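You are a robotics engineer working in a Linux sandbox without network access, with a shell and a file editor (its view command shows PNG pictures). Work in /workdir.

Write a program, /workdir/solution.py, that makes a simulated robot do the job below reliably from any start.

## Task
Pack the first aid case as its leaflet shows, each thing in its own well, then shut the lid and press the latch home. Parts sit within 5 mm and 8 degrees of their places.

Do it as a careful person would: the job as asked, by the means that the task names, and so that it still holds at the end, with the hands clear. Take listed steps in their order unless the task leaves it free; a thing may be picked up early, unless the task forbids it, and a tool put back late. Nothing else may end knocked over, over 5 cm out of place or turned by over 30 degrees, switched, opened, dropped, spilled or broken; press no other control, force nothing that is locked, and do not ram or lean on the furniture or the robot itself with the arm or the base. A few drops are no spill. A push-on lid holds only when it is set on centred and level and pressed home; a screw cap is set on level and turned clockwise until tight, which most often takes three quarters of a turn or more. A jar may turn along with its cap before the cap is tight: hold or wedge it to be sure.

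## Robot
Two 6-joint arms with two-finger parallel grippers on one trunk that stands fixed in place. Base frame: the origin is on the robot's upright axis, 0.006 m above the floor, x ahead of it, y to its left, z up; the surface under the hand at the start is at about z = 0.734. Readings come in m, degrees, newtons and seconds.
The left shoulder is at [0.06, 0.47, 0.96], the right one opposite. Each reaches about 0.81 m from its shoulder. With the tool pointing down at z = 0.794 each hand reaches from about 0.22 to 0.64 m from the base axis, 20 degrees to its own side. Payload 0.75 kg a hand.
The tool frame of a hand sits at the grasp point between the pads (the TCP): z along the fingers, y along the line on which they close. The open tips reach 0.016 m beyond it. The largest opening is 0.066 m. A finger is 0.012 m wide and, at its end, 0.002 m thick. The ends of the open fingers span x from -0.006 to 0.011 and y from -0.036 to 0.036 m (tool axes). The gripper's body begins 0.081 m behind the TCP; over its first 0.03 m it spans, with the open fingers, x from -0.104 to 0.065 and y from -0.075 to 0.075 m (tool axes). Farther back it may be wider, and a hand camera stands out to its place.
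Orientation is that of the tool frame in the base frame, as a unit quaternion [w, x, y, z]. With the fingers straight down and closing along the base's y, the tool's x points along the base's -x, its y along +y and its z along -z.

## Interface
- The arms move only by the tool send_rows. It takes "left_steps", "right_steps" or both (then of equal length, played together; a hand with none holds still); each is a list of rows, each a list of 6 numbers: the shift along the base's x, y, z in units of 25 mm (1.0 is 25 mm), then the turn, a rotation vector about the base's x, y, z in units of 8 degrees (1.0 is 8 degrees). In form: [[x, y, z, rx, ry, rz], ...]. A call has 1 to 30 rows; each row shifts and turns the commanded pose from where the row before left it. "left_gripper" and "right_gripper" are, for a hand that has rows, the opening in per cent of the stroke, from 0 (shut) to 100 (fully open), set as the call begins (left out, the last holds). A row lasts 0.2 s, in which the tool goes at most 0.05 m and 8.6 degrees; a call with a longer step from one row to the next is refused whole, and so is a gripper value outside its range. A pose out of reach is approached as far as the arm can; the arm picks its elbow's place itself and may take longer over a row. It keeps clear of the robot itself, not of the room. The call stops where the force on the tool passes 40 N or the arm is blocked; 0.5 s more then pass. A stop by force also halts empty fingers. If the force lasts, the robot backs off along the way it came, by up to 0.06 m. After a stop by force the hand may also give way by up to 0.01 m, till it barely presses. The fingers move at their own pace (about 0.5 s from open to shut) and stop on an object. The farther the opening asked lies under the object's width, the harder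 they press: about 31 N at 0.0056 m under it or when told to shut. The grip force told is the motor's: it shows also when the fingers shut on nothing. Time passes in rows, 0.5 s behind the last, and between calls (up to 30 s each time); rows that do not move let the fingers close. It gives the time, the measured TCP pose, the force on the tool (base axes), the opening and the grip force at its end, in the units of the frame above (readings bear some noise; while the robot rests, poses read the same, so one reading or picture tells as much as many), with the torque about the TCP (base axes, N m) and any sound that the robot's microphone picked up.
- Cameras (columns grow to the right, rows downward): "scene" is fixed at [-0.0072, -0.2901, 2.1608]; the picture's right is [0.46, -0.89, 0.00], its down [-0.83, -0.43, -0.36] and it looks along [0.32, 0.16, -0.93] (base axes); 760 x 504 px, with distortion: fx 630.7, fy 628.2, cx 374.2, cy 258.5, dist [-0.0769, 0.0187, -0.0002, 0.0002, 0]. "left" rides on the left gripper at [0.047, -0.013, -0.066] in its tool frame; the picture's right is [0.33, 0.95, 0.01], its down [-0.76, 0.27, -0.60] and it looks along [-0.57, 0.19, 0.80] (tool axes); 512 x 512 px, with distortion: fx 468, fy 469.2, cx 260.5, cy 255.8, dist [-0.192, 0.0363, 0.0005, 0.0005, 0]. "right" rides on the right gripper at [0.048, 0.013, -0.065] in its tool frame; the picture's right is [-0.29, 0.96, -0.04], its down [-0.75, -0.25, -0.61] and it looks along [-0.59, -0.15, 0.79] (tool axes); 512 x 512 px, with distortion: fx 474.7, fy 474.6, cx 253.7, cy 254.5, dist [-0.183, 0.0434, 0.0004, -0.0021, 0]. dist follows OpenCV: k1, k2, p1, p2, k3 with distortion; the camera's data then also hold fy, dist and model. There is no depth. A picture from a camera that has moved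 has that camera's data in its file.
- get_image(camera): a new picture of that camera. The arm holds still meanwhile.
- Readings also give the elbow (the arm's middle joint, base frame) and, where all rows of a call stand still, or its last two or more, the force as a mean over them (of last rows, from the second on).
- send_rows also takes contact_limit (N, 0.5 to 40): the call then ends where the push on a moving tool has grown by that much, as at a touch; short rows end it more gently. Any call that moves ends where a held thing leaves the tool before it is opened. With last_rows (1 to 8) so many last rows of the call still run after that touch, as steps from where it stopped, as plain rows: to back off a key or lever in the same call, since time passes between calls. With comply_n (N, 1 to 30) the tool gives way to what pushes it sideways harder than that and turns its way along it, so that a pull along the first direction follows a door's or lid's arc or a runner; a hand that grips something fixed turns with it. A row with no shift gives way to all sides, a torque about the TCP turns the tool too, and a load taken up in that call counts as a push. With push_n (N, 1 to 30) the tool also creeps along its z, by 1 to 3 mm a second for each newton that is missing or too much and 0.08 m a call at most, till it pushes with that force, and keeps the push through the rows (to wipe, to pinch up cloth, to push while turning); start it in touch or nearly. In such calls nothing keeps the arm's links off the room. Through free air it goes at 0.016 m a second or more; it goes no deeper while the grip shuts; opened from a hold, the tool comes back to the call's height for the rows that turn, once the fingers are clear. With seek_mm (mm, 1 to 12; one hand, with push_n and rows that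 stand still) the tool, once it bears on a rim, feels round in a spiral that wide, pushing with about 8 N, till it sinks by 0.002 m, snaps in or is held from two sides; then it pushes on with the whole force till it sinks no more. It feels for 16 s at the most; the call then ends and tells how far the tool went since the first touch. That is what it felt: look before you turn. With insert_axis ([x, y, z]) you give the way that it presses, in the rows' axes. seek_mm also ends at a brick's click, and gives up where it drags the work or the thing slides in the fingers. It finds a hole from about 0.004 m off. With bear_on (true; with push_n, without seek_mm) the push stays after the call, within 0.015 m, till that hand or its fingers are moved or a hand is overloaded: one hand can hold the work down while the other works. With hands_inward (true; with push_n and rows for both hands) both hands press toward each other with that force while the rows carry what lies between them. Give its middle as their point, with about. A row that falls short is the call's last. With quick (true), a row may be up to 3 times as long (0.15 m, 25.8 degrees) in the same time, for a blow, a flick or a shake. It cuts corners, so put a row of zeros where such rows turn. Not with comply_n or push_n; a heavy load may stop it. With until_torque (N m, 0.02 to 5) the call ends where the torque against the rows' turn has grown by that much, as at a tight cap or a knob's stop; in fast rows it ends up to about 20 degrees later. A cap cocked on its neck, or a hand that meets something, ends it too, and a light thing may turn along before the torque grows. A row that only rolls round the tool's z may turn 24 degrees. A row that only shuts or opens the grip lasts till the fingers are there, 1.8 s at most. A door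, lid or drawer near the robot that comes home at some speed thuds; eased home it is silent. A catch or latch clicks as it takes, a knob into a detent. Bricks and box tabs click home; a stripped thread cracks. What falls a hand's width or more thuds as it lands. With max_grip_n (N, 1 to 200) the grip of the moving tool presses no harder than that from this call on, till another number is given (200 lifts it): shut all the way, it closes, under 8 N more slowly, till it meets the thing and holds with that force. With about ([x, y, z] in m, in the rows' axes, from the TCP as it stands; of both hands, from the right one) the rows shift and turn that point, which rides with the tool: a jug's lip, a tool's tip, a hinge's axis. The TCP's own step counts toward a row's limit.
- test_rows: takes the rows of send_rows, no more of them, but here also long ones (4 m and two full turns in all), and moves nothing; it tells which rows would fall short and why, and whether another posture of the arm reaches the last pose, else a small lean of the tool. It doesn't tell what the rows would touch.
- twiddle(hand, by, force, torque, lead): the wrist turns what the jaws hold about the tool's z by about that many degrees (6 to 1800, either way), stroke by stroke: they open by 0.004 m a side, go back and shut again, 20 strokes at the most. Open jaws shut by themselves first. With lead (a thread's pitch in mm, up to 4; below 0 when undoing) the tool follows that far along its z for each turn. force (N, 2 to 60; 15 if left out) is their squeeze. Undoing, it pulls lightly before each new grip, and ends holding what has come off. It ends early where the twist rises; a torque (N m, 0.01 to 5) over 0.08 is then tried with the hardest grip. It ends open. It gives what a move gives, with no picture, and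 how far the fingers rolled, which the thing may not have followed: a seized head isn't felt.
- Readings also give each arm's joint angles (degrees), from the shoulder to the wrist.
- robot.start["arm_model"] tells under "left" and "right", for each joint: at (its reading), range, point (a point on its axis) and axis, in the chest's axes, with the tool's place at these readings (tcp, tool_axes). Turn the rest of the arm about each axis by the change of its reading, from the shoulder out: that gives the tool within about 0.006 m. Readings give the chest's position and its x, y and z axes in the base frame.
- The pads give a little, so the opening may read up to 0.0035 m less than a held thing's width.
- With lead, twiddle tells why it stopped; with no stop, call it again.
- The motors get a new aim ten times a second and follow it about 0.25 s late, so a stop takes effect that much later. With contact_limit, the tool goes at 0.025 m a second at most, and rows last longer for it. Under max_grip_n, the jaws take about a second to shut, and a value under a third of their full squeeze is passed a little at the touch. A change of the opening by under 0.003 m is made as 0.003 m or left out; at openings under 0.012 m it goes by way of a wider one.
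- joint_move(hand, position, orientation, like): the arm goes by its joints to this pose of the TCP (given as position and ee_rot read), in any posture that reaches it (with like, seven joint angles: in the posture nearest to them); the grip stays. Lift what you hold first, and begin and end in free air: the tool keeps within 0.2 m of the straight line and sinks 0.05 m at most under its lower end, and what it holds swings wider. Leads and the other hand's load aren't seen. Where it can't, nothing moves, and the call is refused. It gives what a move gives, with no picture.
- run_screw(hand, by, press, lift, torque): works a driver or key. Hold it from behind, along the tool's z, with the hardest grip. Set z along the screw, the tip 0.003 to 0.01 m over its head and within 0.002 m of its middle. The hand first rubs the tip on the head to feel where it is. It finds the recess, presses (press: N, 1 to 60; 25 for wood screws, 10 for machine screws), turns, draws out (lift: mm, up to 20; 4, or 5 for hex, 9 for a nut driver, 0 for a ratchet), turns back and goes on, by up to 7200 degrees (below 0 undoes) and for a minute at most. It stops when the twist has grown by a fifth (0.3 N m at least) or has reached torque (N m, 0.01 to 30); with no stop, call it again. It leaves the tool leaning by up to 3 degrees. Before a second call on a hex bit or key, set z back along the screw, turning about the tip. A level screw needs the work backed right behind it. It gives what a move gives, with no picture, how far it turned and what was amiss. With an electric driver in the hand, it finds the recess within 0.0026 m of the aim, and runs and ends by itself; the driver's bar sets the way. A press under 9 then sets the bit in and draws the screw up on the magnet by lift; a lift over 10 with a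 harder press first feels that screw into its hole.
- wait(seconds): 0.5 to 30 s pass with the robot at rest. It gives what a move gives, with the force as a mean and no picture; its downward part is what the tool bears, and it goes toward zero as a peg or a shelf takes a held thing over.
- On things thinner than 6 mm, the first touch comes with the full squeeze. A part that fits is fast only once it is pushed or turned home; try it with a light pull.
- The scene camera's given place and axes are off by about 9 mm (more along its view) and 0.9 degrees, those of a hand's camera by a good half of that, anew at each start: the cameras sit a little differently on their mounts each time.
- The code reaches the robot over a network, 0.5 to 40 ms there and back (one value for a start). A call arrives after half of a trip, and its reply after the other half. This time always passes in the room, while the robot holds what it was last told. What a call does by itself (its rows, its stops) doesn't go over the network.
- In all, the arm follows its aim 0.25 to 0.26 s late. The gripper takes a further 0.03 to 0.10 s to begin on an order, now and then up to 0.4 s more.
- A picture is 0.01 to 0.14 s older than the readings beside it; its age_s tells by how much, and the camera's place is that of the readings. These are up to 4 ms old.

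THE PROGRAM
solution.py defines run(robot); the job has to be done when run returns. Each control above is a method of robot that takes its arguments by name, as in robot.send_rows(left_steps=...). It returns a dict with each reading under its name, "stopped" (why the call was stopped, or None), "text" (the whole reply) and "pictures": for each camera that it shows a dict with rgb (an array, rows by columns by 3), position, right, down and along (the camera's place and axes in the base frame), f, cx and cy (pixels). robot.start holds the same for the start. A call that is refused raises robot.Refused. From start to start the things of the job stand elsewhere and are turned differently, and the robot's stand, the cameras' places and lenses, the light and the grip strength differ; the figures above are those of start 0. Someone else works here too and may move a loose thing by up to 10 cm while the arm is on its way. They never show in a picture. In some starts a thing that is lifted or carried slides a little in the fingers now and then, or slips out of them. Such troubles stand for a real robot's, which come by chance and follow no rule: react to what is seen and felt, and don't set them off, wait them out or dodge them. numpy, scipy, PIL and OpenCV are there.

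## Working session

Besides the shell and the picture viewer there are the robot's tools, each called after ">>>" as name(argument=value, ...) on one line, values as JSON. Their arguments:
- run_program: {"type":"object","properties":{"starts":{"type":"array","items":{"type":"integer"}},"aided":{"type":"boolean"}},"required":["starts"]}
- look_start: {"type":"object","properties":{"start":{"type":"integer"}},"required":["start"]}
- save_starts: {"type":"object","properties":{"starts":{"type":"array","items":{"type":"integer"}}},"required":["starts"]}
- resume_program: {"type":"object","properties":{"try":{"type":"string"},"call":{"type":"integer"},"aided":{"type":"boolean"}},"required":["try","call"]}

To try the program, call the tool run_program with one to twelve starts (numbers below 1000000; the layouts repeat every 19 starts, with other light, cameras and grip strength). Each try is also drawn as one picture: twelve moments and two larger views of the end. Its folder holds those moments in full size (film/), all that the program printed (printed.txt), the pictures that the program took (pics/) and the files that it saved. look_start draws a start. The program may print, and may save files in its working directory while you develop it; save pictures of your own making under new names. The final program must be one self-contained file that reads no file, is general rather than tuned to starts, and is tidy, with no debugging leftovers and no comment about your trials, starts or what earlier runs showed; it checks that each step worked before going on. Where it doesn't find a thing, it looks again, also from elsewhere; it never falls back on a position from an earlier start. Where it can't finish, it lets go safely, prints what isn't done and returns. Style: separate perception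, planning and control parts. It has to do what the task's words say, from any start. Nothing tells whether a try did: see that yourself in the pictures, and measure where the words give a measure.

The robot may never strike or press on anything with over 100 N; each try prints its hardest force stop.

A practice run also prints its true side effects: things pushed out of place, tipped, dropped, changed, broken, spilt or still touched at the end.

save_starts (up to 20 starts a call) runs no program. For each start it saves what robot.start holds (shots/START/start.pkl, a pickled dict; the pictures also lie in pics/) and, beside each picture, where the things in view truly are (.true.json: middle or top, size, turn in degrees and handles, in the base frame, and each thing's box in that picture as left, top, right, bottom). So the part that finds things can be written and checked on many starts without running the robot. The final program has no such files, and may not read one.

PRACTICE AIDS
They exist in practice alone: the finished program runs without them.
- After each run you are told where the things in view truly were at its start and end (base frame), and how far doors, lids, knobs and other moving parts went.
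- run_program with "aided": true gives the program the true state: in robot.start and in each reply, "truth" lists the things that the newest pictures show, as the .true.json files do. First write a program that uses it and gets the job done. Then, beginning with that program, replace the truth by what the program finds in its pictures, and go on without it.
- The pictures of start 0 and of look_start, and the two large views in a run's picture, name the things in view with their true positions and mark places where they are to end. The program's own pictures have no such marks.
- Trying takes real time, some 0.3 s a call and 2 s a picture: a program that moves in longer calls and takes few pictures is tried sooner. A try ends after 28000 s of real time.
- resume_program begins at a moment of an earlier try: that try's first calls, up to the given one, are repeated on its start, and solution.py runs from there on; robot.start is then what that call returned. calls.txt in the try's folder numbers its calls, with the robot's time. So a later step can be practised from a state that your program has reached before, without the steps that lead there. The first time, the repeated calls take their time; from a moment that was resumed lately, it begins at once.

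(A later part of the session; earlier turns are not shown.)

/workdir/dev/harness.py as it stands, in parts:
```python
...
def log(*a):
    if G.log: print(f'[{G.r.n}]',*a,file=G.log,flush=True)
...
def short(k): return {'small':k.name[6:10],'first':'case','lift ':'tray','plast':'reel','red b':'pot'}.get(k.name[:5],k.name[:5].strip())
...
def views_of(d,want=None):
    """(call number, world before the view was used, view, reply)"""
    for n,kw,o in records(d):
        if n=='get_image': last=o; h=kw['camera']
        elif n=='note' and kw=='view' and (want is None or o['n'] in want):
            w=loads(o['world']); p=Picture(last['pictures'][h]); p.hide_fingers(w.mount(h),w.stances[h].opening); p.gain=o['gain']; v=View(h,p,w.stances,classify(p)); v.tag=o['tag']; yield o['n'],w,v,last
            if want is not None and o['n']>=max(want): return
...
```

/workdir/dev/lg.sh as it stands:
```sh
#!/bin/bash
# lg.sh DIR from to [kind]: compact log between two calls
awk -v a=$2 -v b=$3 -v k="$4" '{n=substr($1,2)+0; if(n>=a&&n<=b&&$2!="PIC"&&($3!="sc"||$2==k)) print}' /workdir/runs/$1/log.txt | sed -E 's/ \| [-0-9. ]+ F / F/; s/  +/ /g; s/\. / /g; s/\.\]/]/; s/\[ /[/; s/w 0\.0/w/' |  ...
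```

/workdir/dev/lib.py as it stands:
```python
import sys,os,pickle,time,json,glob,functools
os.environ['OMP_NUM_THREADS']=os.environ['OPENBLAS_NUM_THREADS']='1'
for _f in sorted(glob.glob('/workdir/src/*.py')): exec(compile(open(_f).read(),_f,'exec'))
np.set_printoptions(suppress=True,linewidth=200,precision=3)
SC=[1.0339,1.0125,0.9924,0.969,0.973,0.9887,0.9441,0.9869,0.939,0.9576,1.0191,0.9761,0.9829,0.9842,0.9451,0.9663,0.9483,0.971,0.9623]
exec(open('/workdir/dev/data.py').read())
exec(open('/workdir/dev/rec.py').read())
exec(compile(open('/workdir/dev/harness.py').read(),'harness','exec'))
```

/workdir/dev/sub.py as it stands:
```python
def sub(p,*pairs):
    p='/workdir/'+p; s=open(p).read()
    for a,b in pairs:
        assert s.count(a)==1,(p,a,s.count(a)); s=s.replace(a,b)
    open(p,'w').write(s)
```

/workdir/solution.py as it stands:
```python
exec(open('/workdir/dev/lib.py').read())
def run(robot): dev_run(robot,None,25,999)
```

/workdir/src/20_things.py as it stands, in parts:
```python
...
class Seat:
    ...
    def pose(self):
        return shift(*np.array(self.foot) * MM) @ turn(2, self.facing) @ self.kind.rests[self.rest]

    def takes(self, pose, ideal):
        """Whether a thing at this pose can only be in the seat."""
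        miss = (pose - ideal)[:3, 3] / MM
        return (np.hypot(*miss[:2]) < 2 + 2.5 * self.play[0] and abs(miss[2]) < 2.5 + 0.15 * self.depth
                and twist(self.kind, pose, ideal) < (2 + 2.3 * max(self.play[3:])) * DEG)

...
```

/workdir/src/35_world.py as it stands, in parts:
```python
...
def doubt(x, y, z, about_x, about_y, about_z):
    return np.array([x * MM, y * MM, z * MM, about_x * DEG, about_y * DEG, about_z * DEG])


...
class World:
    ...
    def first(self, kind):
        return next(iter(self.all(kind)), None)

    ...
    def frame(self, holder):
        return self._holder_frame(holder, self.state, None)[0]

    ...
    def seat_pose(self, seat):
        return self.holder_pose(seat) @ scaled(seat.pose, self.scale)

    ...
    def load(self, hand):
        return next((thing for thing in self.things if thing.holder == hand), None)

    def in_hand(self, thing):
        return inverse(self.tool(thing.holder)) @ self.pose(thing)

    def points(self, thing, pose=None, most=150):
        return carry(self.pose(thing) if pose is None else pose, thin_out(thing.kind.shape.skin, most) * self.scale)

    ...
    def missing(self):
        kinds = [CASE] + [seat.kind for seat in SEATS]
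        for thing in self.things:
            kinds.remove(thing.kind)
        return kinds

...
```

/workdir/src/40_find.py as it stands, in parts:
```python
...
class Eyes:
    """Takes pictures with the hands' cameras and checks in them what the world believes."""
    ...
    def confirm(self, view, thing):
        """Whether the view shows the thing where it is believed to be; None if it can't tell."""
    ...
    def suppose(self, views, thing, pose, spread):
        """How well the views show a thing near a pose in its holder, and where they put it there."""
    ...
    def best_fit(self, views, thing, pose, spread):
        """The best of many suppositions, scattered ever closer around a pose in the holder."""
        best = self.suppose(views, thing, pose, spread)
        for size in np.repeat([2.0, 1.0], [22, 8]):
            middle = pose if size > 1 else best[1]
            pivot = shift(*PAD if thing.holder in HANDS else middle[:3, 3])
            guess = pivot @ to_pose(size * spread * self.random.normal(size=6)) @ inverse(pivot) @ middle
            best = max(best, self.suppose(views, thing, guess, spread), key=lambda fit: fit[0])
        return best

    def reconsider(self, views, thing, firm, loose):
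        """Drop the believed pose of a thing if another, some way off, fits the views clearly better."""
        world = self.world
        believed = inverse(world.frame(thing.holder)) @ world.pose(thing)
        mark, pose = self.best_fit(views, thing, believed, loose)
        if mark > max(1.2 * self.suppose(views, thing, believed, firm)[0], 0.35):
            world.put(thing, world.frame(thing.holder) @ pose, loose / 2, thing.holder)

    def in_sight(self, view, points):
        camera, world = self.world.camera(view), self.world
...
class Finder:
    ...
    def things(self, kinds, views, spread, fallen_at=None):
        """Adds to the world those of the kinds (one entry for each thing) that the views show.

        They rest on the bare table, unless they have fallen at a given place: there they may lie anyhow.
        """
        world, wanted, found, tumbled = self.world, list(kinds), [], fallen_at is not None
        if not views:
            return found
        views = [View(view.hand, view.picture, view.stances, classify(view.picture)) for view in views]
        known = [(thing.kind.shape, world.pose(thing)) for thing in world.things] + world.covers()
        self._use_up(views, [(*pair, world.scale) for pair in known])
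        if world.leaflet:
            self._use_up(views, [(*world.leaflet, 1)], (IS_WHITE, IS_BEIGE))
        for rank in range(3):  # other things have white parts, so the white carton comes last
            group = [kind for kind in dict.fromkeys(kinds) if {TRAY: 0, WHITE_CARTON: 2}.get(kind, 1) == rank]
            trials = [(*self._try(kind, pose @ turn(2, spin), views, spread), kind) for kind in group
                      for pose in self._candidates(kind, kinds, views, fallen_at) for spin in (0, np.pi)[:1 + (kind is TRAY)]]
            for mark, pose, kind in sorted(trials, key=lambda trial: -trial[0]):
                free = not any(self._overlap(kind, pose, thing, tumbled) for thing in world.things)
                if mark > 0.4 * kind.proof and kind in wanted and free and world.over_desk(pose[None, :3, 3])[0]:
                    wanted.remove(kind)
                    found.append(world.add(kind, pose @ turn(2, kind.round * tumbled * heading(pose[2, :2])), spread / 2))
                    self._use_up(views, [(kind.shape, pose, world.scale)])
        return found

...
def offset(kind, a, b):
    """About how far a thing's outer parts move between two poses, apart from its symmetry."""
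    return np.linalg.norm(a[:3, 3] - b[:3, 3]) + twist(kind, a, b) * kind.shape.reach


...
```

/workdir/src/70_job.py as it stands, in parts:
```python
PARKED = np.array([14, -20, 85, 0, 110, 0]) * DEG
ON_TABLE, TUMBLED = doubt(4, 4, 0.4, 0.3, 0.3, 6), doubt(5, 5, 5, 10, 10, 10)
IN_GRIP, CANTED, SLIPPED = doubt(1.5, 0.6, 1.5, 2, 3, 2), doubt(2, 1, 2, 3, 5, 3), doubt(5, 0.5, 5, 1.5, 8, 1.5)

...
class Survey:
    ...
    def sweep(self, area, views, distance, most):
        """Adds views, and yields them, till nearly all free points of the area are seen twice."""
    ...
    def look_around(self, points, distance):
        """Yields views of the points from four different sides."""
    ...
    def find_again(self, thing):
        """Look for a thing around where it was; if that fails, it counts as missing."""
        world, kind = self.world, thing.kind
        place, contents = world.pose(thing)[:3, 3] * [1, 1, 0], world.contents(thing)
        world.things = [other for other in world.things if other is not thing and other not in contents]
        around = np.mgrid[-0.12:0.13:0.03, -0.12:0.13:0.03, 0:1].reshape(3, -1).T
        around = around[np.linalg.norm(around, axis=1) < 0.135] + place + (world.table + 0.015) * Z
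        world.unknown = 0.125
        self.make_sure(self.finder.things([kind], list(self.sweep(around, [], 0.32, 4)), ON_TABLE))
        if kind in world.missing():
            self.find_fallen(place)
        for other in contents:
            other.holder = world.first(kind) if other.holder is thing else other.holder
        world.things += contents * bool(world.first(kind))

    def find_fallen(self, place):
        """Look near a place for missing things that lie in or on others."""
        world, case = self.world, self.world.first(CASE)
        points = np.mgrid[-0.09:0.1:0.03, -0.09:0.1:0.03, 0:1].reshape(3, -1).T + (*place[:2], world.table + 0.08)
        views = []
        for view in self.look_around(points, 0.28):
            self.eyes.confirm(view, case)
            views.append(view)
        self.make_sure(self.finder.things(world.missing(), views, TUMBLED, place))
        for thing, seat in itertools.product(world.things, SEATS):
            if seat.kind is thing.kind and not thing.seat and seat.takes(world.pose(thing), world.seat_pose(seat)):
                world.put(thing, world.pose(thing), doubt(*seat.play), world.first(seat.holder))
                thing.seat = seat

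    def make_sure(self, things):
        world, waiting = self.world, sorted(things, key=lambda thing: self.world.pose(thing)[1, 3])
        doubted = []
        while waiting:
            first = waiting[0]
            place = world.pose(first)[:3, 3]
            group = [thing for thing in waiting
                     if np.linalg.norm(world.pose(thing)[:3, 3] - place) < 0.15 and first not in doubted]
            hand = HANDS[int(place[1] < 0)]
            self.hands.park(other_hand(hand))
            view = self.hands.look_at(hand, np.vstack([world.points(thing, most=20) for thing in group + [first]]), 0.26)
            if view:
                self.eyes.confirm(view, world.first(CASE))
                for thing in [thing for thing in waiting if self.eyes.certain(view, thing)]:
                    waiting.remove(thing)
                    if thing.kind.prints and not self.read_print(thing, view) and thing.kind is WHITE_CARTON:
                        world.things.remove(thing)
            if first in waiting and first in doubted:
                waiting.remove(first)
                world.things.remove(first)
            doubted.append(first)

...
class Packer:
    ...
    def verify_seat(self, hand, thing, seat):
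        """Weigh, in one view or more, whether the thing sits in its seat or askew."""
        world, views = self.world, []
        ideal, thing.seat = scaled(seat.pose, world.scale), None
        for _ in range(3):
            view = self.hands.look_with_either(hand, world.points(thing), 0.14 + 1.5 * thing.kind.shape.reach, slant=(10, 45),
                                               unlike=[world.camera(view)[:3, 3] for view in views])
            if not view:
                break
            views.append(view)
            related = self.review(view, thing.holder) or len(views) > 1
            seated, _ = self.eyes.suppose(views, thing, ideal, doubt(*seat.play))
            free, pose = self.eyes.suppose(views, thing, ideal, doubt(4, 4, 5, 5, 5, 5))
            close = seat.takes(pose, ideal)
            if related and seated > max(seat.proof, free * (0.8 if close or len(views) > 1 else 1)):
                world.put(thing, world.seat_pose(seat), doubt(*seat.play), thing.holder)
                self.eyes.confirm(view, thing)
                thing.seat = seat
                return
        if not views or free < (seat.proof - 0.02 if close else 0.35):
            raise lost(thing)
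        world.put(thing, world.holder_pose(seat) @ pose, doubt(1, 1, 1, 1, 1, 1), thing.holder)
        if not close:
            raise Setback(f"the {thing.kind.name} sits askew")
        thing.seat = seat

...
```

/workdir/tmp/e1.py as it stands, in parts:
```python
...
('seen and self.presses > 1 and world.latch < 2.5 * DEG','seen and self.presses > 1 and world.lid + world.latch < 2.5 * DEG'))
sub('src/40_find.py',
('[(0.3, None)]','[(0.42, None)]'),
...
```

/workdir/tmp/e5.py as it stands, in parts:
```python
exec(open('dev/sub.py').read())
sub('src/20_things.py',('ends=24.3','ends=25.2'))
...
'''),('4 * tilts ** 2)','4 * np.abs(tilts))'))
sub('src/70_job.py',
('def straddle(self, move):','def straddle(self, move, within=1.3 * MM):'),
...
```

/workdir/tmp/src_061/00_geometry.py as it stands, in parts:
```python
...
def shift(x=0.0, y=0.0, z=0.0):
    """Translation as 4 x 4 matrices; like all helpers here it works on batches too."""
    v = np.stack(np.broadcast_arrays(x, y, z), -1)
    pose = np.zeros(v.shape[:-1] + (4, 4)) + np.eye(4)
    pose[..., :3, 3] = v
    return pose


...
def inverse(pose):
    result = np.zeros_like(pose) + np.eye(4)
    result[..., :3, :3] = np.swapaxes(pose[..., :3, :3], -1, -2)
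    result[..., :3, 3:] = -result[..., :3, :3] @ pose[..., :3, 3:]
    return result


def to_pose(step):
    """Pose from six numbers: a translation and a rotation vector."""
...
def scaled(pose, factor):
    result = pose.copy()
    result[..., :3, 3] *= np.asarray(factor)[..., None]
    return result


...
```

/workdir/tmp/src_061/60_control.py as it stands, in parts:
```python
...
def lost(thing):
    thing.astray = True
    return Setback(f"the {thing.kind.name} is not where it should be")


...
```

```bash
cd /workdir && cat > dev/t_refit2.py <<'EOF'
exec(open('/workdir/dev/lib.py').read())
import re
for d in sys.argv[2:]:
    d=d.split('/')[-1]; L=open(f'runs/{d}/log.txt').read(); out=[]
    if sys.argv[1]=='seat':
      want=[int(n) for n in re.findall(r'\[(\d+)\]    suppose 1',L)]
      for n,w,v,o in views_of(d,want):
        E=Eyes(None,w); ts=[t for t in w.things if isinstance(t.holder,Thing) and not t.seat]
        if len(ts)!=1: continue
        t=ts[0]; seat=min((s for s in SEATS if s.kind is t.kind),key=lambda s:np.linalg.norm((w.seat_pose(s)-w.pose(t))[:3,3])); p=scaled(seat.pose,w.scale); E.confirm(v,w.first(CASE))
        a=E.suppose([v],t,p,doubt(*seat.play))[0]; m,q=E.best_fit([v],t,shift(z=7*MM)@p,doubt(4,4,5,5,5,5))
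        out.append(f'{short(t.kind)} {a*100:.0f}/{m*100:.0f}'+('' if seat.takes(q,p) else '!'))
    else:
      want=[int(n) for n,s in re.findall(r'\[(\d+)\] PIC . \w+ inspect_load\n\S+ +(?:white|purpl|pot|yello|reel|sali|anti|tray) sc (\S+)',L) if float(s)<.38]
      for n,w,v,o in views_of(d,want[:7]) if want else ():
        E=Eyes(None,w); t=w.load(v.hand); p=w.in_hand(t)
        a=E.suppose([v],t,p,IN_GRIP)[0]; m,q=E.best_fit([v],t,p,SLIPPED); out.append(f'{n} {short(t.kind)} {a*100:.0f}/{m*100:.0f} {offset(t.kind,p,q)*1e3:.0f}mm')
    if out: print(d,', '.join(out),flush=True)
EOF
(timeout 570 python3 dev/t_refit2.py seat runs/061_* > tmp/a.txt 2>&1 & timeout 570 python3 dev/t_refit2.py hand runs/06* runs/04[3-8]* > tmp/b.txt 2>&1; wait); cat tmp/a.txt tmp/b.txt
```

```text
061_start3804 white 76/76, purpl 60/69, pot 42/43, yello 70/69, long 46/55!, long 43/57!, long 40/47!, sali 50/50, anti 44/47, tray 69/69, short 45/45, reel 72/74, reel 80/81
061_start3805 white 39/77!, purpl 67/68, pot 56/56, yello 64/67, long 47/48, long 37/49!, long 44/49!, sali 47/49, anti 56/61, tray 73/76, short 48/50, reel 74/78, reel 75/76
061_start3808 white 70/79!, purpl 63/77!, pot 46/71!, yello 56/66!, long 46/51!, long 47/48, long 39/46, sali 40/46!, anti 57/59, tray 75/75, short 47/47, reel 75/77, reel 78/79
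061_start3809 white 69/74!, purpl 57/62!, pot 45/46, yello 75/74, long 44/50, long 37/46!, long 43/47!, sali 48/49, anti 52/53, tray 78/81, reel 68/73, reel 68/70, short 42/45
060_start3811 156 purpl 44/49 12mm
060_start3814 224 yello 34/47 35mm, 226 yello 30/52 30mm, 228 yello 31/48 25mm, 232 yello 23/52 26mm
060_start3816 165 white 55/56 10mm, 185 purpl 0/0 21mm, 211 pot 2/4 17mm
060_start3818 347 long 50/52 6mm
061_start3805 119 white 5/10 45mm, 144 white 25/67 31mm, 147 white 17/58 30mm, 152 white 18/32 18mm, 157 white 22/33 56mm, 163 white 19/24 24mm, 168 white 27/28 14mm
061_start3815 246 pot 10/15 38mm
043_start200 280 long 41/42 7mm
043_start201 436 anti 41/42 7mm
043_start202 384 long 45/46 3mm, 542 tray 49/49 8mm, 544 tray 35/48 10mm, 546 tray 29/44 13mm, 549 tray 33/43 14mm
043_start204 233 yello 54/63 16mm, 312 long 52/53 3mm, 491 tray 47/54 60mm, 492 tray 31/60 40mm, 494 tray 32/63 41mm, 503 tray 46/74 32mm
044_start206 241 yello 54/65 15mm, 487 anti 56/60 17mm
044_start218 584 short 37/45 15mm, 609 reel 45/46 0mm, 612 reel 41/49 18mm, 619 reel 51/52 1mm, 646 reel 84/85 1mm
045_start226 126 long 47/48 12mm, 521 anti 0/18 31mm
045_start233 199 yello 58/64 8mm, 345 long 62/63 13mm, 416 anti 40/52 24mm
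045_start237 147 reel 71/72 3mm, 149 reel 65/67 0mm, 153 reel 66/70 2mm, 246 pot 76/79 27mm, 251 pot 60/74 26mm, 254 pot 56/74 27mm, 414 long 44/47 31mm
045_start242 229 yello 44/56 31mm, 232 yello 32/49 24mm, 292 long 50/51 6mm
048_start1011 166 white 0/21 82mm, 290 yello 71/72 9mm
```

```bash
cd /workdir && cat > tmp/e.py <<'EOF'
exec(open('dev/sub.py').read())
sub('src/40_find.py',('''            pivot = shift(*PAD if thing.holder in HANDS else middle[:3, 3])
            guess = pivot @ to_pose(size * spread * self.random.normal(size=6)) @ inverse(pivot) @ middle
''','''            guess = shift(*middle[:3, 3]) @ to_pose(size * spread * self.random.normal(size=6)) @ scaled(middle, 0)
'''),('''
    def reconsider(self, views, thing, firm, loose):
        """Drop the believed pose of a thing if another, some way off, fits the views clearly better."""
        world = self.world
        believed = inverse(world.frame(thing.holder)) @ world.pose(thing)
        mark, pose = self.best_fit(views, thing, believed, loose)
        if mark > max(1.2 * self.suppose(views, thing, believed, firm)[0], 0.35):
            world.put(thing, world.frame(thing.holder) @ pose, loose / 2, thing.holder)
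''',''))
sub('src/70_job.py',('''ON_TABLE, TUMBLED = doubt(4, 4, 0.4, 0.3, 0.3, 6), doubt(5, 5, 5, 10, 10, 10)
''','''ON_TABLE, ASKEW, TUMBLED = doubt(4, 4, 0.4, 0.3, 0.3, 6), doubt(4, 4, 5, 5, 5, 5), doubt(5, 5, 5, 10, 10, 10)
'''),('''        self.make_sure(self.finder.things([kind], list(self.sweep(around, [], 0.32, 4)), ON_TABLE))
''','''        self.make_sure(map(self.study, self.finder.things([kind], list(self.sweep(around, [], 0.32, 4)), ON_TABLE)))
'''),('''        self.make_sure(self.finder.things(world.missing(), views, TUMBLED, place))
''','''        self.make_sure(map(self.study, self.finder.things(world.missing(), views, TUMBLED, place)))
'''),('''    def make_sure(self, things):
''','''    def study(self, thing):
        """A thing that has fallen may lean on others: see from all sides whether such a pose fits clearly better."""
        world = self.world
        if views := list(self.look_around(world.points(thing), 0.25)):
            believed = inverse(world.frame(None)) @ world.pose(thing)
            mark, pose = self.eyes.best_fit(views, thing, believed, TUMBLED)
            if mark > max(1.18 * self.eyes.suppose(views, thing, believed, ON_TABLE)[0], 0.35):
                world.put(thing, world.frame(None) @ pose, TUMBLED / 3)
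        return thing

    def make_sure(self, things):
'''),('''            free, pose = self.eyes.suppose(views, thing, ideal, doubt(4, 4, 5, 5, 5, 5))
            close = seat.takes(pose, ideal)
            if related and seated > max(seat.proof, free * (0.8 if close or len(views) > 1 else 1)):
''','''            free, pose = self.eyes.suppose(views, thing, ideal, ASKEW)
            rival = self.eyes.best_fit(views, thing, shift(z=7 * MM) @ ideal, ASKEW)
            allowance = 0.8 if seat.takes(pose, ideal) or len(views) > 1 else 1
            if related and seated > max(seat.proof, allowance * free, 0.72 * rival[0]):
'''),('''        if not views or free < (seat.proof - 0.02 if close else 0.35):
            raise lost(thing)
''','''        if not views:
            raise lost(thing)
        free, pose = rival if rival[0] > 1.15 * free else (free, pose)
        close = seat.takes(pose, ideal)
        if free < (0.8 * seat.proof if close else 0.35):
            raise lost(thing)
'''))
EOF
python3 tmp/e.py; awk 'length>130 {print FILENAME": "FNR}' src/*.py; cat dev/stubs.sh; ls runs/061_start3805/ck runs/061_start3804/ck | tr '\n' ' '; grep -n "" runs/061_start3805/calls.txt | sed -n 116,121p | cut -c1-100
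```

```text
#!/bin/bash
# stubs.sh DIR:CALL ...
L=""; for a in "$@"; do L="$L('${a%:*}',${a#*:}),"; done
cat > /workdir/solution.py <<E
exec(open('/workdir/dev/lib.py').read())
def run(robot): dev_run(robot,[$L],${PAT:-12},${MOVES:-999})
E
runs/061_start3804/ck: 109.pkl 136.pkl 160.pkl 176.pkl 192.pkl 214.pkl 229.pkl 254.pkl 281.pkl 306.pkl 331.pkl 351.pkl 367.pkl 400.pkl 448.pkl 492.pkl 517.pkl 564.pkl 595.pkl 626.pkl 657.pkl 66.pkl 693.pkl 717.pkl 73.pkl 794.pkl 87.pkl  runs/061_start3805/ck: 107.pkl 118.pkl 119.pkl 133.pkl 179.pkl 206.pkl 231.pkl 257.pkl 282.pkl 325.pkl 372.pkl 421.pkl 450.pkl 480.pkl 513.pkl 547.pkl 574.pkl 649.pkl 67.pkl 91.pkl 116:116 386.9 s send_rows
117:117 386.9 s get_image
118:118 393.2 s send_rows
119:119 393.2 s get_image
120:120 395.2 s send_rows
121:121 399.5 s send_rows
```

```bash
cd /workdir && MOVES=5 PAT=25 dev/stubs.sh 061_start3805:119 061_start3804:192 && cat solution.py && python3 -c "exec(open('dev/lib.py').read()); print('ok')"
```

```text
exec(open('/workdir/dev/lib.py').read())
def run(robot): dev_run(robot,[('061_start3805',119),('061_start3804',192),],25,5)
ok
```

>>> resume_program(try="061_start3805", call=119, aided=true)

```text
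start 3805: the program ran to its end; ended at 725 s after 152 calls; force stops 0; side effects: none; picture: runs/062_start3805/film.png
truly, at the start (base frame, m): first aid case middle [0.523, -0.054, 0.791], turned -49.0 degrees; white dressing carton middle [0.396, -0.459, 0.762], turned -29.0 degrees; purple lozenge carton middle [0.321, -0.151, 0.768], turned 38.0 degrees; yellow plaster carton middle [0.448, 0.415, 0.782], turned -80.0 degrees; small saline bottle middle [0.485, 0.227, 0.802], turned -166.0 degrees; small antiseptic bottle middle [0.322, -0.02, 0.802], turned -94.0 degrees; red balm pot middle [0.54, -0.362, 0.766], turned -119.0 degrees; long crepe bandage middle [0.572, 0.285, 0.758]; long crepe bandage middle [0.32, 0.139, 0.758]; long crepe bandage middle [0.444, 0.16, 0.758]; lift out tray middle [0.376, -0.291, 0.758], turned -99.0 degrees; short crepe bandage middle [0.345, 0.285, 0.756]; plaster tape reel middle [0.534, -0.284, 0.757], turned 63.0 degrees; plaster tape reel middle [0.515, -0.56, 0.757], turned -106.0 degrees; green latch middle [0.639, 0.047, 1.009], turned to 70.0 degrees (shut 0.0, open 80.0); case lid middle [0.628, 0.038, 0.911], turned to 110.0 degrees (shut 0.0, open 110.0)
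truly, at the end (base frame, m): first aid case middle [0.451, -0.058, 0.791], turned -49.0 degrees; white dressing carton middle [0.39, 0.007, 0.767], turned 131.0 degrees; purple lozenge carton middle [0.448, -0.012, 0.774], turned 130.0 degrees; yellow plaster carton middle [0.485, -0.103, 0.787], turned -49.0 degrees; small saline bottle middle [0.485, 0.227, 0.802], turned -166.0 degrees; small antiseptic bottle middle [0.566, -0.474, 0.802], turned 99.0 degrees; red balm pot middle [0.399, -0.056, 0.771], turned 67.0 degrees; long crepe bandage middle [0.572, 0.285, 0.758]; long crepe bandage middle [0.32, 0.139, 0.758]; long crepe bandage middle [0.444, 0.16, 0.758]; lift out tray middle [0.374, -0.289, 0.758], turned -98.0 degrees; short crepe bandage middle [0.345, 0.285, 0.756]; plaster tape reel middle [0.534, -0.284, 0.757], turned 63.0 degrees; plaster tape reel middle [0.515, -0.56, 0.757], turned -106.0 degrees; case lid middle [0.557, 0.033, 0.911], turned to 110.0 degrees (shut 0.0, open 110.0); green case handle middle [0.562, 0.035, 0.883], turned to 0.0 degrees (shut 0.0, open 90.0)
truly, parts that move: green latch turns from 0 (shut) to 80 (open) degrees: 70 at the start, 70 to 70 on the way, 70 at the end; case lid turns from 0 (shut) to 110 (open) degrees: 110 at the start, 110 to 110 on the way, 110 at the end; green case handle turns from 0 (shut) to 90 (open) degrees: 0 at the start, 0 to 0 on the way, 0 at the end
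StopIteration() 271 88
```

>>> resume_program(try="061_start3804", call=192, aided=true)

```text
start 3804: the program ran to its end; ended at 835 s after 152 calls; force stops 0; side effects: none; picture: runs/063_start3804/film.png
truly, at the start (base frame, m): first aid case middle [0.541, 0.026, 0.791], turned 31.0 degrees; white dressing carton middle [0.384, -0.484, 0.762], turned -38.0 degrees; purple lozenge carton middle [0.574, -0.18, 0.769], turned 24.0 degrees; yellow plaster carton middle [0.701, 0.265, 0.782], turned 159.0 degrees; small saline bottle middle [0.324, -0.093, 0.802], turned -4.0 degrees; small antiseptic bottle middle [0.362, 0.365, 0.802], turned -36.0 degrees; red balm pot middle [0.351, 0.012, 0.766], turned -167.0 degrees; long crepe bandage middle [0.436, 0.248, 0.759]; long crepe bandage middle [0.558, 0.361, 0.759]; long crepe bandage middle [0.299, 0.143, 0.759]; lift out tray middle [0.365, -0.288, 0.758], turned -2.0 degrees; short crepe bandage middle [0.552, -0.308, 0.757]; plaster tape reel middle [0.507, -0.503, 0.758], turned -165.0 degrees; plaster tape reel middle [0.481, 0.398, 0.758], turned 123.0 degrees; green latch middle [0.463, 0.156, 1.006], turned to 70.0 degrees (shut 0.0, open 80.0); case lid middle [0.47, 0.144, 0.91], turned to 110.0 degrees (shut 0.0, open 110.0)
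truly, at the end (base frame, m): first aid case middle [0.451, 0.04, 0.791], turned 8.0 degrees; white dressing carton middle [0.364, 0.026, 0.767], turned -172.0 degrees; purple lozenge carton middle [0.413, 0.065, 0.774], turned 8.0 degrees; yellow plaster carton middle [0.373, -0.121, 0.782], turned -150.0 degrees; small saline bottle middle [0.293, -0.133, 0.802], turned 180.0 degrees; small antiseptic bottle middle [0.362, 0.365, 0.802], turned -36.0 degrees; red balm pot middle [0.42, -0.001, 0.772], turned -28.0 degrees; long crepe bandage middle [0.436, 0.248, 0.759]; long crepe bandage middle [0.558, 0.361, 0.759]; long crepe bandage middle [0.312, 0.255, 0.759]; lift out tray middle [0.365, -0.288, 0.758], turned -2.0 degrees; short crepe bandage middle [0.552, -0.308, 0.757]; plaster tape reel middle [0.507, -0.503, 0.758], turned -165.0 degrees; plaster tape reel middle [0.481, 0.398, 0.758], turned 123.0 degrees; green latch middle [0.429, 0.19, 1.006], turned to 70.0 degrees (shut 0.0, open 80.0); case lid middle [0.431, 0.177, 0.91], turned to 110.0 degrees (shut 0.0, open 110.0)
truly, parts that move: green latch turns from 0 (shut) to 80 (open) degrees: 70 at the start, 70 to 70 on the way, 70 at the end; case lid turns from 0 (shut) to 110 (open) degrees: 110 at the start, 110 to 110 on the way, 110 at the end; green case handle turns from 0 (shut) to 90 (open) degrees: 0 at the start, 0 to 0.1 on the way, 0.1 at the end
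327:the yellow plaster carton sits badly in the finger@['carry_out', 'place'] | StopIteration() | yello 1.2,-1.1,27.3/6.0! 344 55
```

```bash
cd /workdir && ls runs | tail -8 && dev/lg.sh 063_start3804 305 335 yello | cut -c1-220 | head -80
```

```text
061_start3805
061_start3808
061_start3809
061_start3812
061_start3815
061_start3816
062_start3805
063_start3804
[305] grip r 52.8 -> 52.5 0.1 
[306] move r straddle by 18.1 21.4 -29.0 miss 0.1 0.3 1.7 F[-6 -8 2] w525 
[307] move r straddle by -0.2 -0.3 -21.7 miss -2.8 -1.4 0.2 F[1 1 5] w525 
[308] yello sc 0.74 col 0.72 sh 0.98 n 81 sur 1.3
[309] move r settle by 2.6 1.1 -25.0 miss 1.2 -0.7 0.3 F[1 1 4] w525 
[310] move r settle by -1.2 0.7 -0.3 miss -0.3 -1.0 -0.5 F[-5 -9 2] w525 
[311] grip r -37.2 -> 27.8 7.0 
[312] move r withdraw by 0.1 0.0 30.0 miss 0.8 1.2 -1.6 F[-0 1 -8] w278 
[313] yello sc 0.66 col 0.78 sh 0.94 n 66 sur 0.5
[313] yello sc 0.66 col 0.79 sh 0.94 n 66 sur 0.3
[313] yello sc 0.66 col 0.78 sh 0.94 n 66 sur 0.5
[313] load shift (0.1 -0.1 0.6 | -0.2 0.3 -0.3)
[314] move r place by 240.8 59.2 43.9 miss 0.3 2.1 2.7 F[-20 -14 -1] w278 
[315] yello sc 0.76 col 0.71 sh 0.94 n 71 sur 0.4
[315] yello sc 0.76 col 0.72 sh 0.94 n 71 sur 0.2
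[315] yello sc 0.76 col 0.71 sh 0.94 n 71 sur 0.4
[315] load shift (-0.0 -0.0 0.1 | 0.0 0.5 0.2)
[315] witness shift 0.0 0.0 0.0 | 0.0 0.0 0.0
[316] move r place by -9.9 7.5 -20.3 miss 0.2 0.0 -2.7 F[25 19 -2] w278 
[317] move r place by -1.2 0.7 -5.9 miss 0.9 -0.0 1.3 F[24 18 -2] w278 
[318] yello sc 0.73 col 0.77 sh 0.94 n 73 sur 0.3
[318] yello sc 0.74 col 0.77 sh 0.94 n 73 sur 0.2
[318] yello sc 0.73 col 0.76 sh 0.94 n 73 sur 0.3
[318] load shift (-0.1 -0.0 0.1 | 0.1 -0.1 0.0)
[320] yello sc 0.56 col 0.74 sh 0.99 n 234 sur 0.9
[320] yello sc 0.56 col 0.74 sh 1.00 n 234 sur 0.6
[320] yello sc 0.56 col 0.74 sh 1.00 n 232 sur 2.8
[320] witness shift 0.2 -0.5 0.7 | -0.4 -0.2 0.1
[321] move r settle by -1.0 0.0 -2.3 miss 0.3 0.1 -0.6 F[24 19 -2] w278 
[322] move r lower by -0.3 -0.1 -19.4 miss 4.1 -3.2 2.8 F[7 2 7] w281 
[323] yello sc 0.66 col 0.39 sh 0.92 n 72 sur 4.1
[323] yello sc 0.68 col 0.41 sh 0.92 n 72 sur 1.4
[323] yello sc 0.67 col 0.38 sh 0.92 n 72 sur 4.1
[323] load shift (-0.4 0.2 -0.9 | 0.5 5.2 -0.5)
[324] move r lower by -4.6 4.3 -19.8 miss 6.7 -5.0 7.5 F[-10 -15 6] w281 
[325] move r place by -6.7 5.0 29.2 miss -1.5 1.3 2.1 F[-18 -15 0] w281 
[327] move r withdraw by 0.0 -12.7 27.2 miss -0.7 0.3 -1.6 F[19 17 -2] w278 
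[327] DONE yello r seat c3 [-5.6 -10.3 67.6 / 3.0] TRUE yello 1.2,-1.1,27.3/6.0! Setback('the yellow plaster carton sits badly in 
[327] SETBACK the yellow plaster carton sits badly in the fingers ['carry_out', 'place']
[328] yello sc 0.33 col 0.90 sh 0.91 n 73 sur 1.9
[328] yello sc 0.59 col 0.89 sh 0.75 n 69 sur 3.3
[328] yello sc 0.58 col 0.89 sh 0.75 n 69 sur 3.4
[328] load shift (3.7 -0.0 -2.3 | 0.6 14.2 -0.0)
[329] move r withdraw by -2.9 -2.9 19.6 miss -1.4 -0.4 -2.2 F[1 1 -7] w278 
[330] yello sc 0.58 col 0.89 sh 0.74 n 67 sur 0.5
[330] yello sc 0.58 col 0.92 sh 0.71 n 66 sur 1.0
[330] yello sc 0.58 col 0.89 sh 0.74 n 67 sur 0.5
[330] load shift (-0.0 -0.1 0.0 | -0.1 1.0 0.4)
[331] move r place by -115.7 -141.6 -60.8 miss 0.6 1.1 1.6 F[2 -0 4] w278 
[332] yello sc 0.62 col 0.71 sh 0.74 n 59 sur 0.6
[332] yello sc 0.63 col 0.75 sh 0.73 n 58 sur 1.2
[332] yello sc 0.64 col 0.74 sh 0.77 n 62 sur 1.4
[332] load shift (-1.1 -0.2 -0.1 | 1.3 -0.7 0.1)
[333] move r place by -1.1 -0.1 -1.4 miss -0.2 1.1 -0.1 F[11 10 -4] w278 
[334] yello sc 0.62 col 0.82 sh 0.76 n 63 sur 0.9
[334] yello sc 0.62 col 0.83 sh 0.76 n 62 sur 0.5
[334] yello sc 0.62 col 0.82 sh 0.76 n 63 sur 0.9
[334] load shift (0.6 -0.0 0.3 | 0.3 0.2 0.1)
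[335] move r place by 0.7 -1.2 -13.4 miss 0.0 1.0 1.1 F[2 1 4] w278 
```

```bash
cd /workdir && wc -l src/*.py && cat dev/stub.sh && cat dev/endcheck.py && head -c 1500 tmp/ends053.txt
```

```text
    85 src/00_geometry.py
   174 src/10_shape.py
   104 src/15_robot.py
   291 src/20_things.py
   210 src/30_edges.py
   295 src/35_world.py
   437 src/40_find.py
   243 src/50_plan.py
   454 src/55_tasks.py
   118 src/57_closing.py
   145 src/60_control.py
   563 src/70_job.py
    91 src/80_close.py
    83 src/90_run.py
  3293 total
#!/bin/bash
# stub.sh [DIR CALL [MOVES]]
cat > /workdir/solution.py <<E
exec(open('/workdir/dev/lib.py').read())
def run(robot): dev_run(robot,$([ -n "$1" ] && echo "('$1',$2)" || echo None),${PAT:-12},${3:-999})
E
exec(open('/workdir/dev/lib.py').read())
# lines: start; name x y z [yaw] in mm; ...
N=dict(w=WHITE_CARTON,p=PURPLE_CARTON,o=POT,y=YELLOW_CARTON,l=LONG_BANDAGE,s=SALINE,a=ANTISEPTIC,t=TRAY,h=SHORT_BANDAGE,r=REEL); A={}
for line in sys.stdin:
    s,c,*rest=line.split(';'); sc=SC[int(s)%19]; x,y,z,yaw=map(float,c.split())
    H=shift(x*MM,y*MM,z*MM)@turn(2,yaw*DEG)@shift(0,-3.1*MM*sc,-45.8*MM*sc); out=s
    for r in rest:
        k,*v=r.split(); v=np.array(v,float); p=carry(inverse(H),v[None,:3]*MM)[0]
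        e=min(((p-sc*carry((TRAY_SEAT.pose if seat.holder is TRAY else np.eye(4))@seat.pose,seat.kind.shape.middle[None])[0])/MM for seat in SEATS if seat.kind is N[k]),key=np.linalg.norm)
        A.setdefault(k,[]).append(e)
        out+=f' {k}{np.linalg.norm(e):.1f}'+(f'/{(v[3]-yaw+90)%180-90:.0f}' if len(v)>3 else '')+(f'{e.round(1)}' if np.linalg.norm(e)>3.8 or k in 'th' else '')
    print(out)
if len(sys.argv)>1:
    for k in A: print(k,np.mean(A[k],0).round(1),np.std(A[k],0).round(1),np.min(A[k],0).round(1),np.max(A[k],0).round(1))
3800;431 24 784 -160;w 518 59 758 21;p 478 8 765 20;y 373 6 780 -160;s 344 -48 800;a 315 28 800;o 454 73 763;l 415 20 790;l 432 -30 790;l 396 70 790;t 497 51 815 -160;h 460 35 818;r 503 95 819;r 530 22 819
3801;408 -58 784 -106;w 432 30 759 -106;y 389 -113 780 73;s 414 -170 800;a 337 -147 800;o 381 -12 764;l 451 -88 790;l 400 -73 790;l 351 -59 790;t 424 10 815 -106;h 416 -28 817;r 466 18 818;r 394 39 818
3802;378 -54 797 -72;w 349 31 772 -72;y 393 -107 793 108;s 443 -141 813;a 369 -164 813;o 333 -31 777;l 430 -55 803;l 381 -70 803;l 332 -86 803;t 355 12 827 -72;h 367 -22 829;r 314 19 830;r 385 41 830
3803;380 -40 782 -172;w 469 -25 758 8;p 420 -64 765 -172;y 326 -46 778 -171;s 286 -89 798;a 275 -15 798;o 409 2 762;l 357 9 788;l 371 -88 788;l 363 -41 788;t 445 -27 811 -172;h 410 -35 813;r 469 -60 815
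3806;394 -66 781 -77;w 371 19 757 103;y 403 -120 777 -77;s 451 -154 796;a 379 -171 796;o 351 -41 762;l 443 -71 787;l 396 -82 787;l 349 -94 787;t 377 -2 810 -77;h 388 -40 811;r 337 8 813;r 407 24 813
3807;397 -47 796 -171;w 487 -29 772 9;y 342 -54 793 -171;s 301 -98 812;a 290 -22 812;o 427 -5 777;l 381 -47 803;l 373 3 803;l 388 -97 803;t 465 -33 827 -171;h 428 -35 828;r 491 -67 830;r 479 7 830
```

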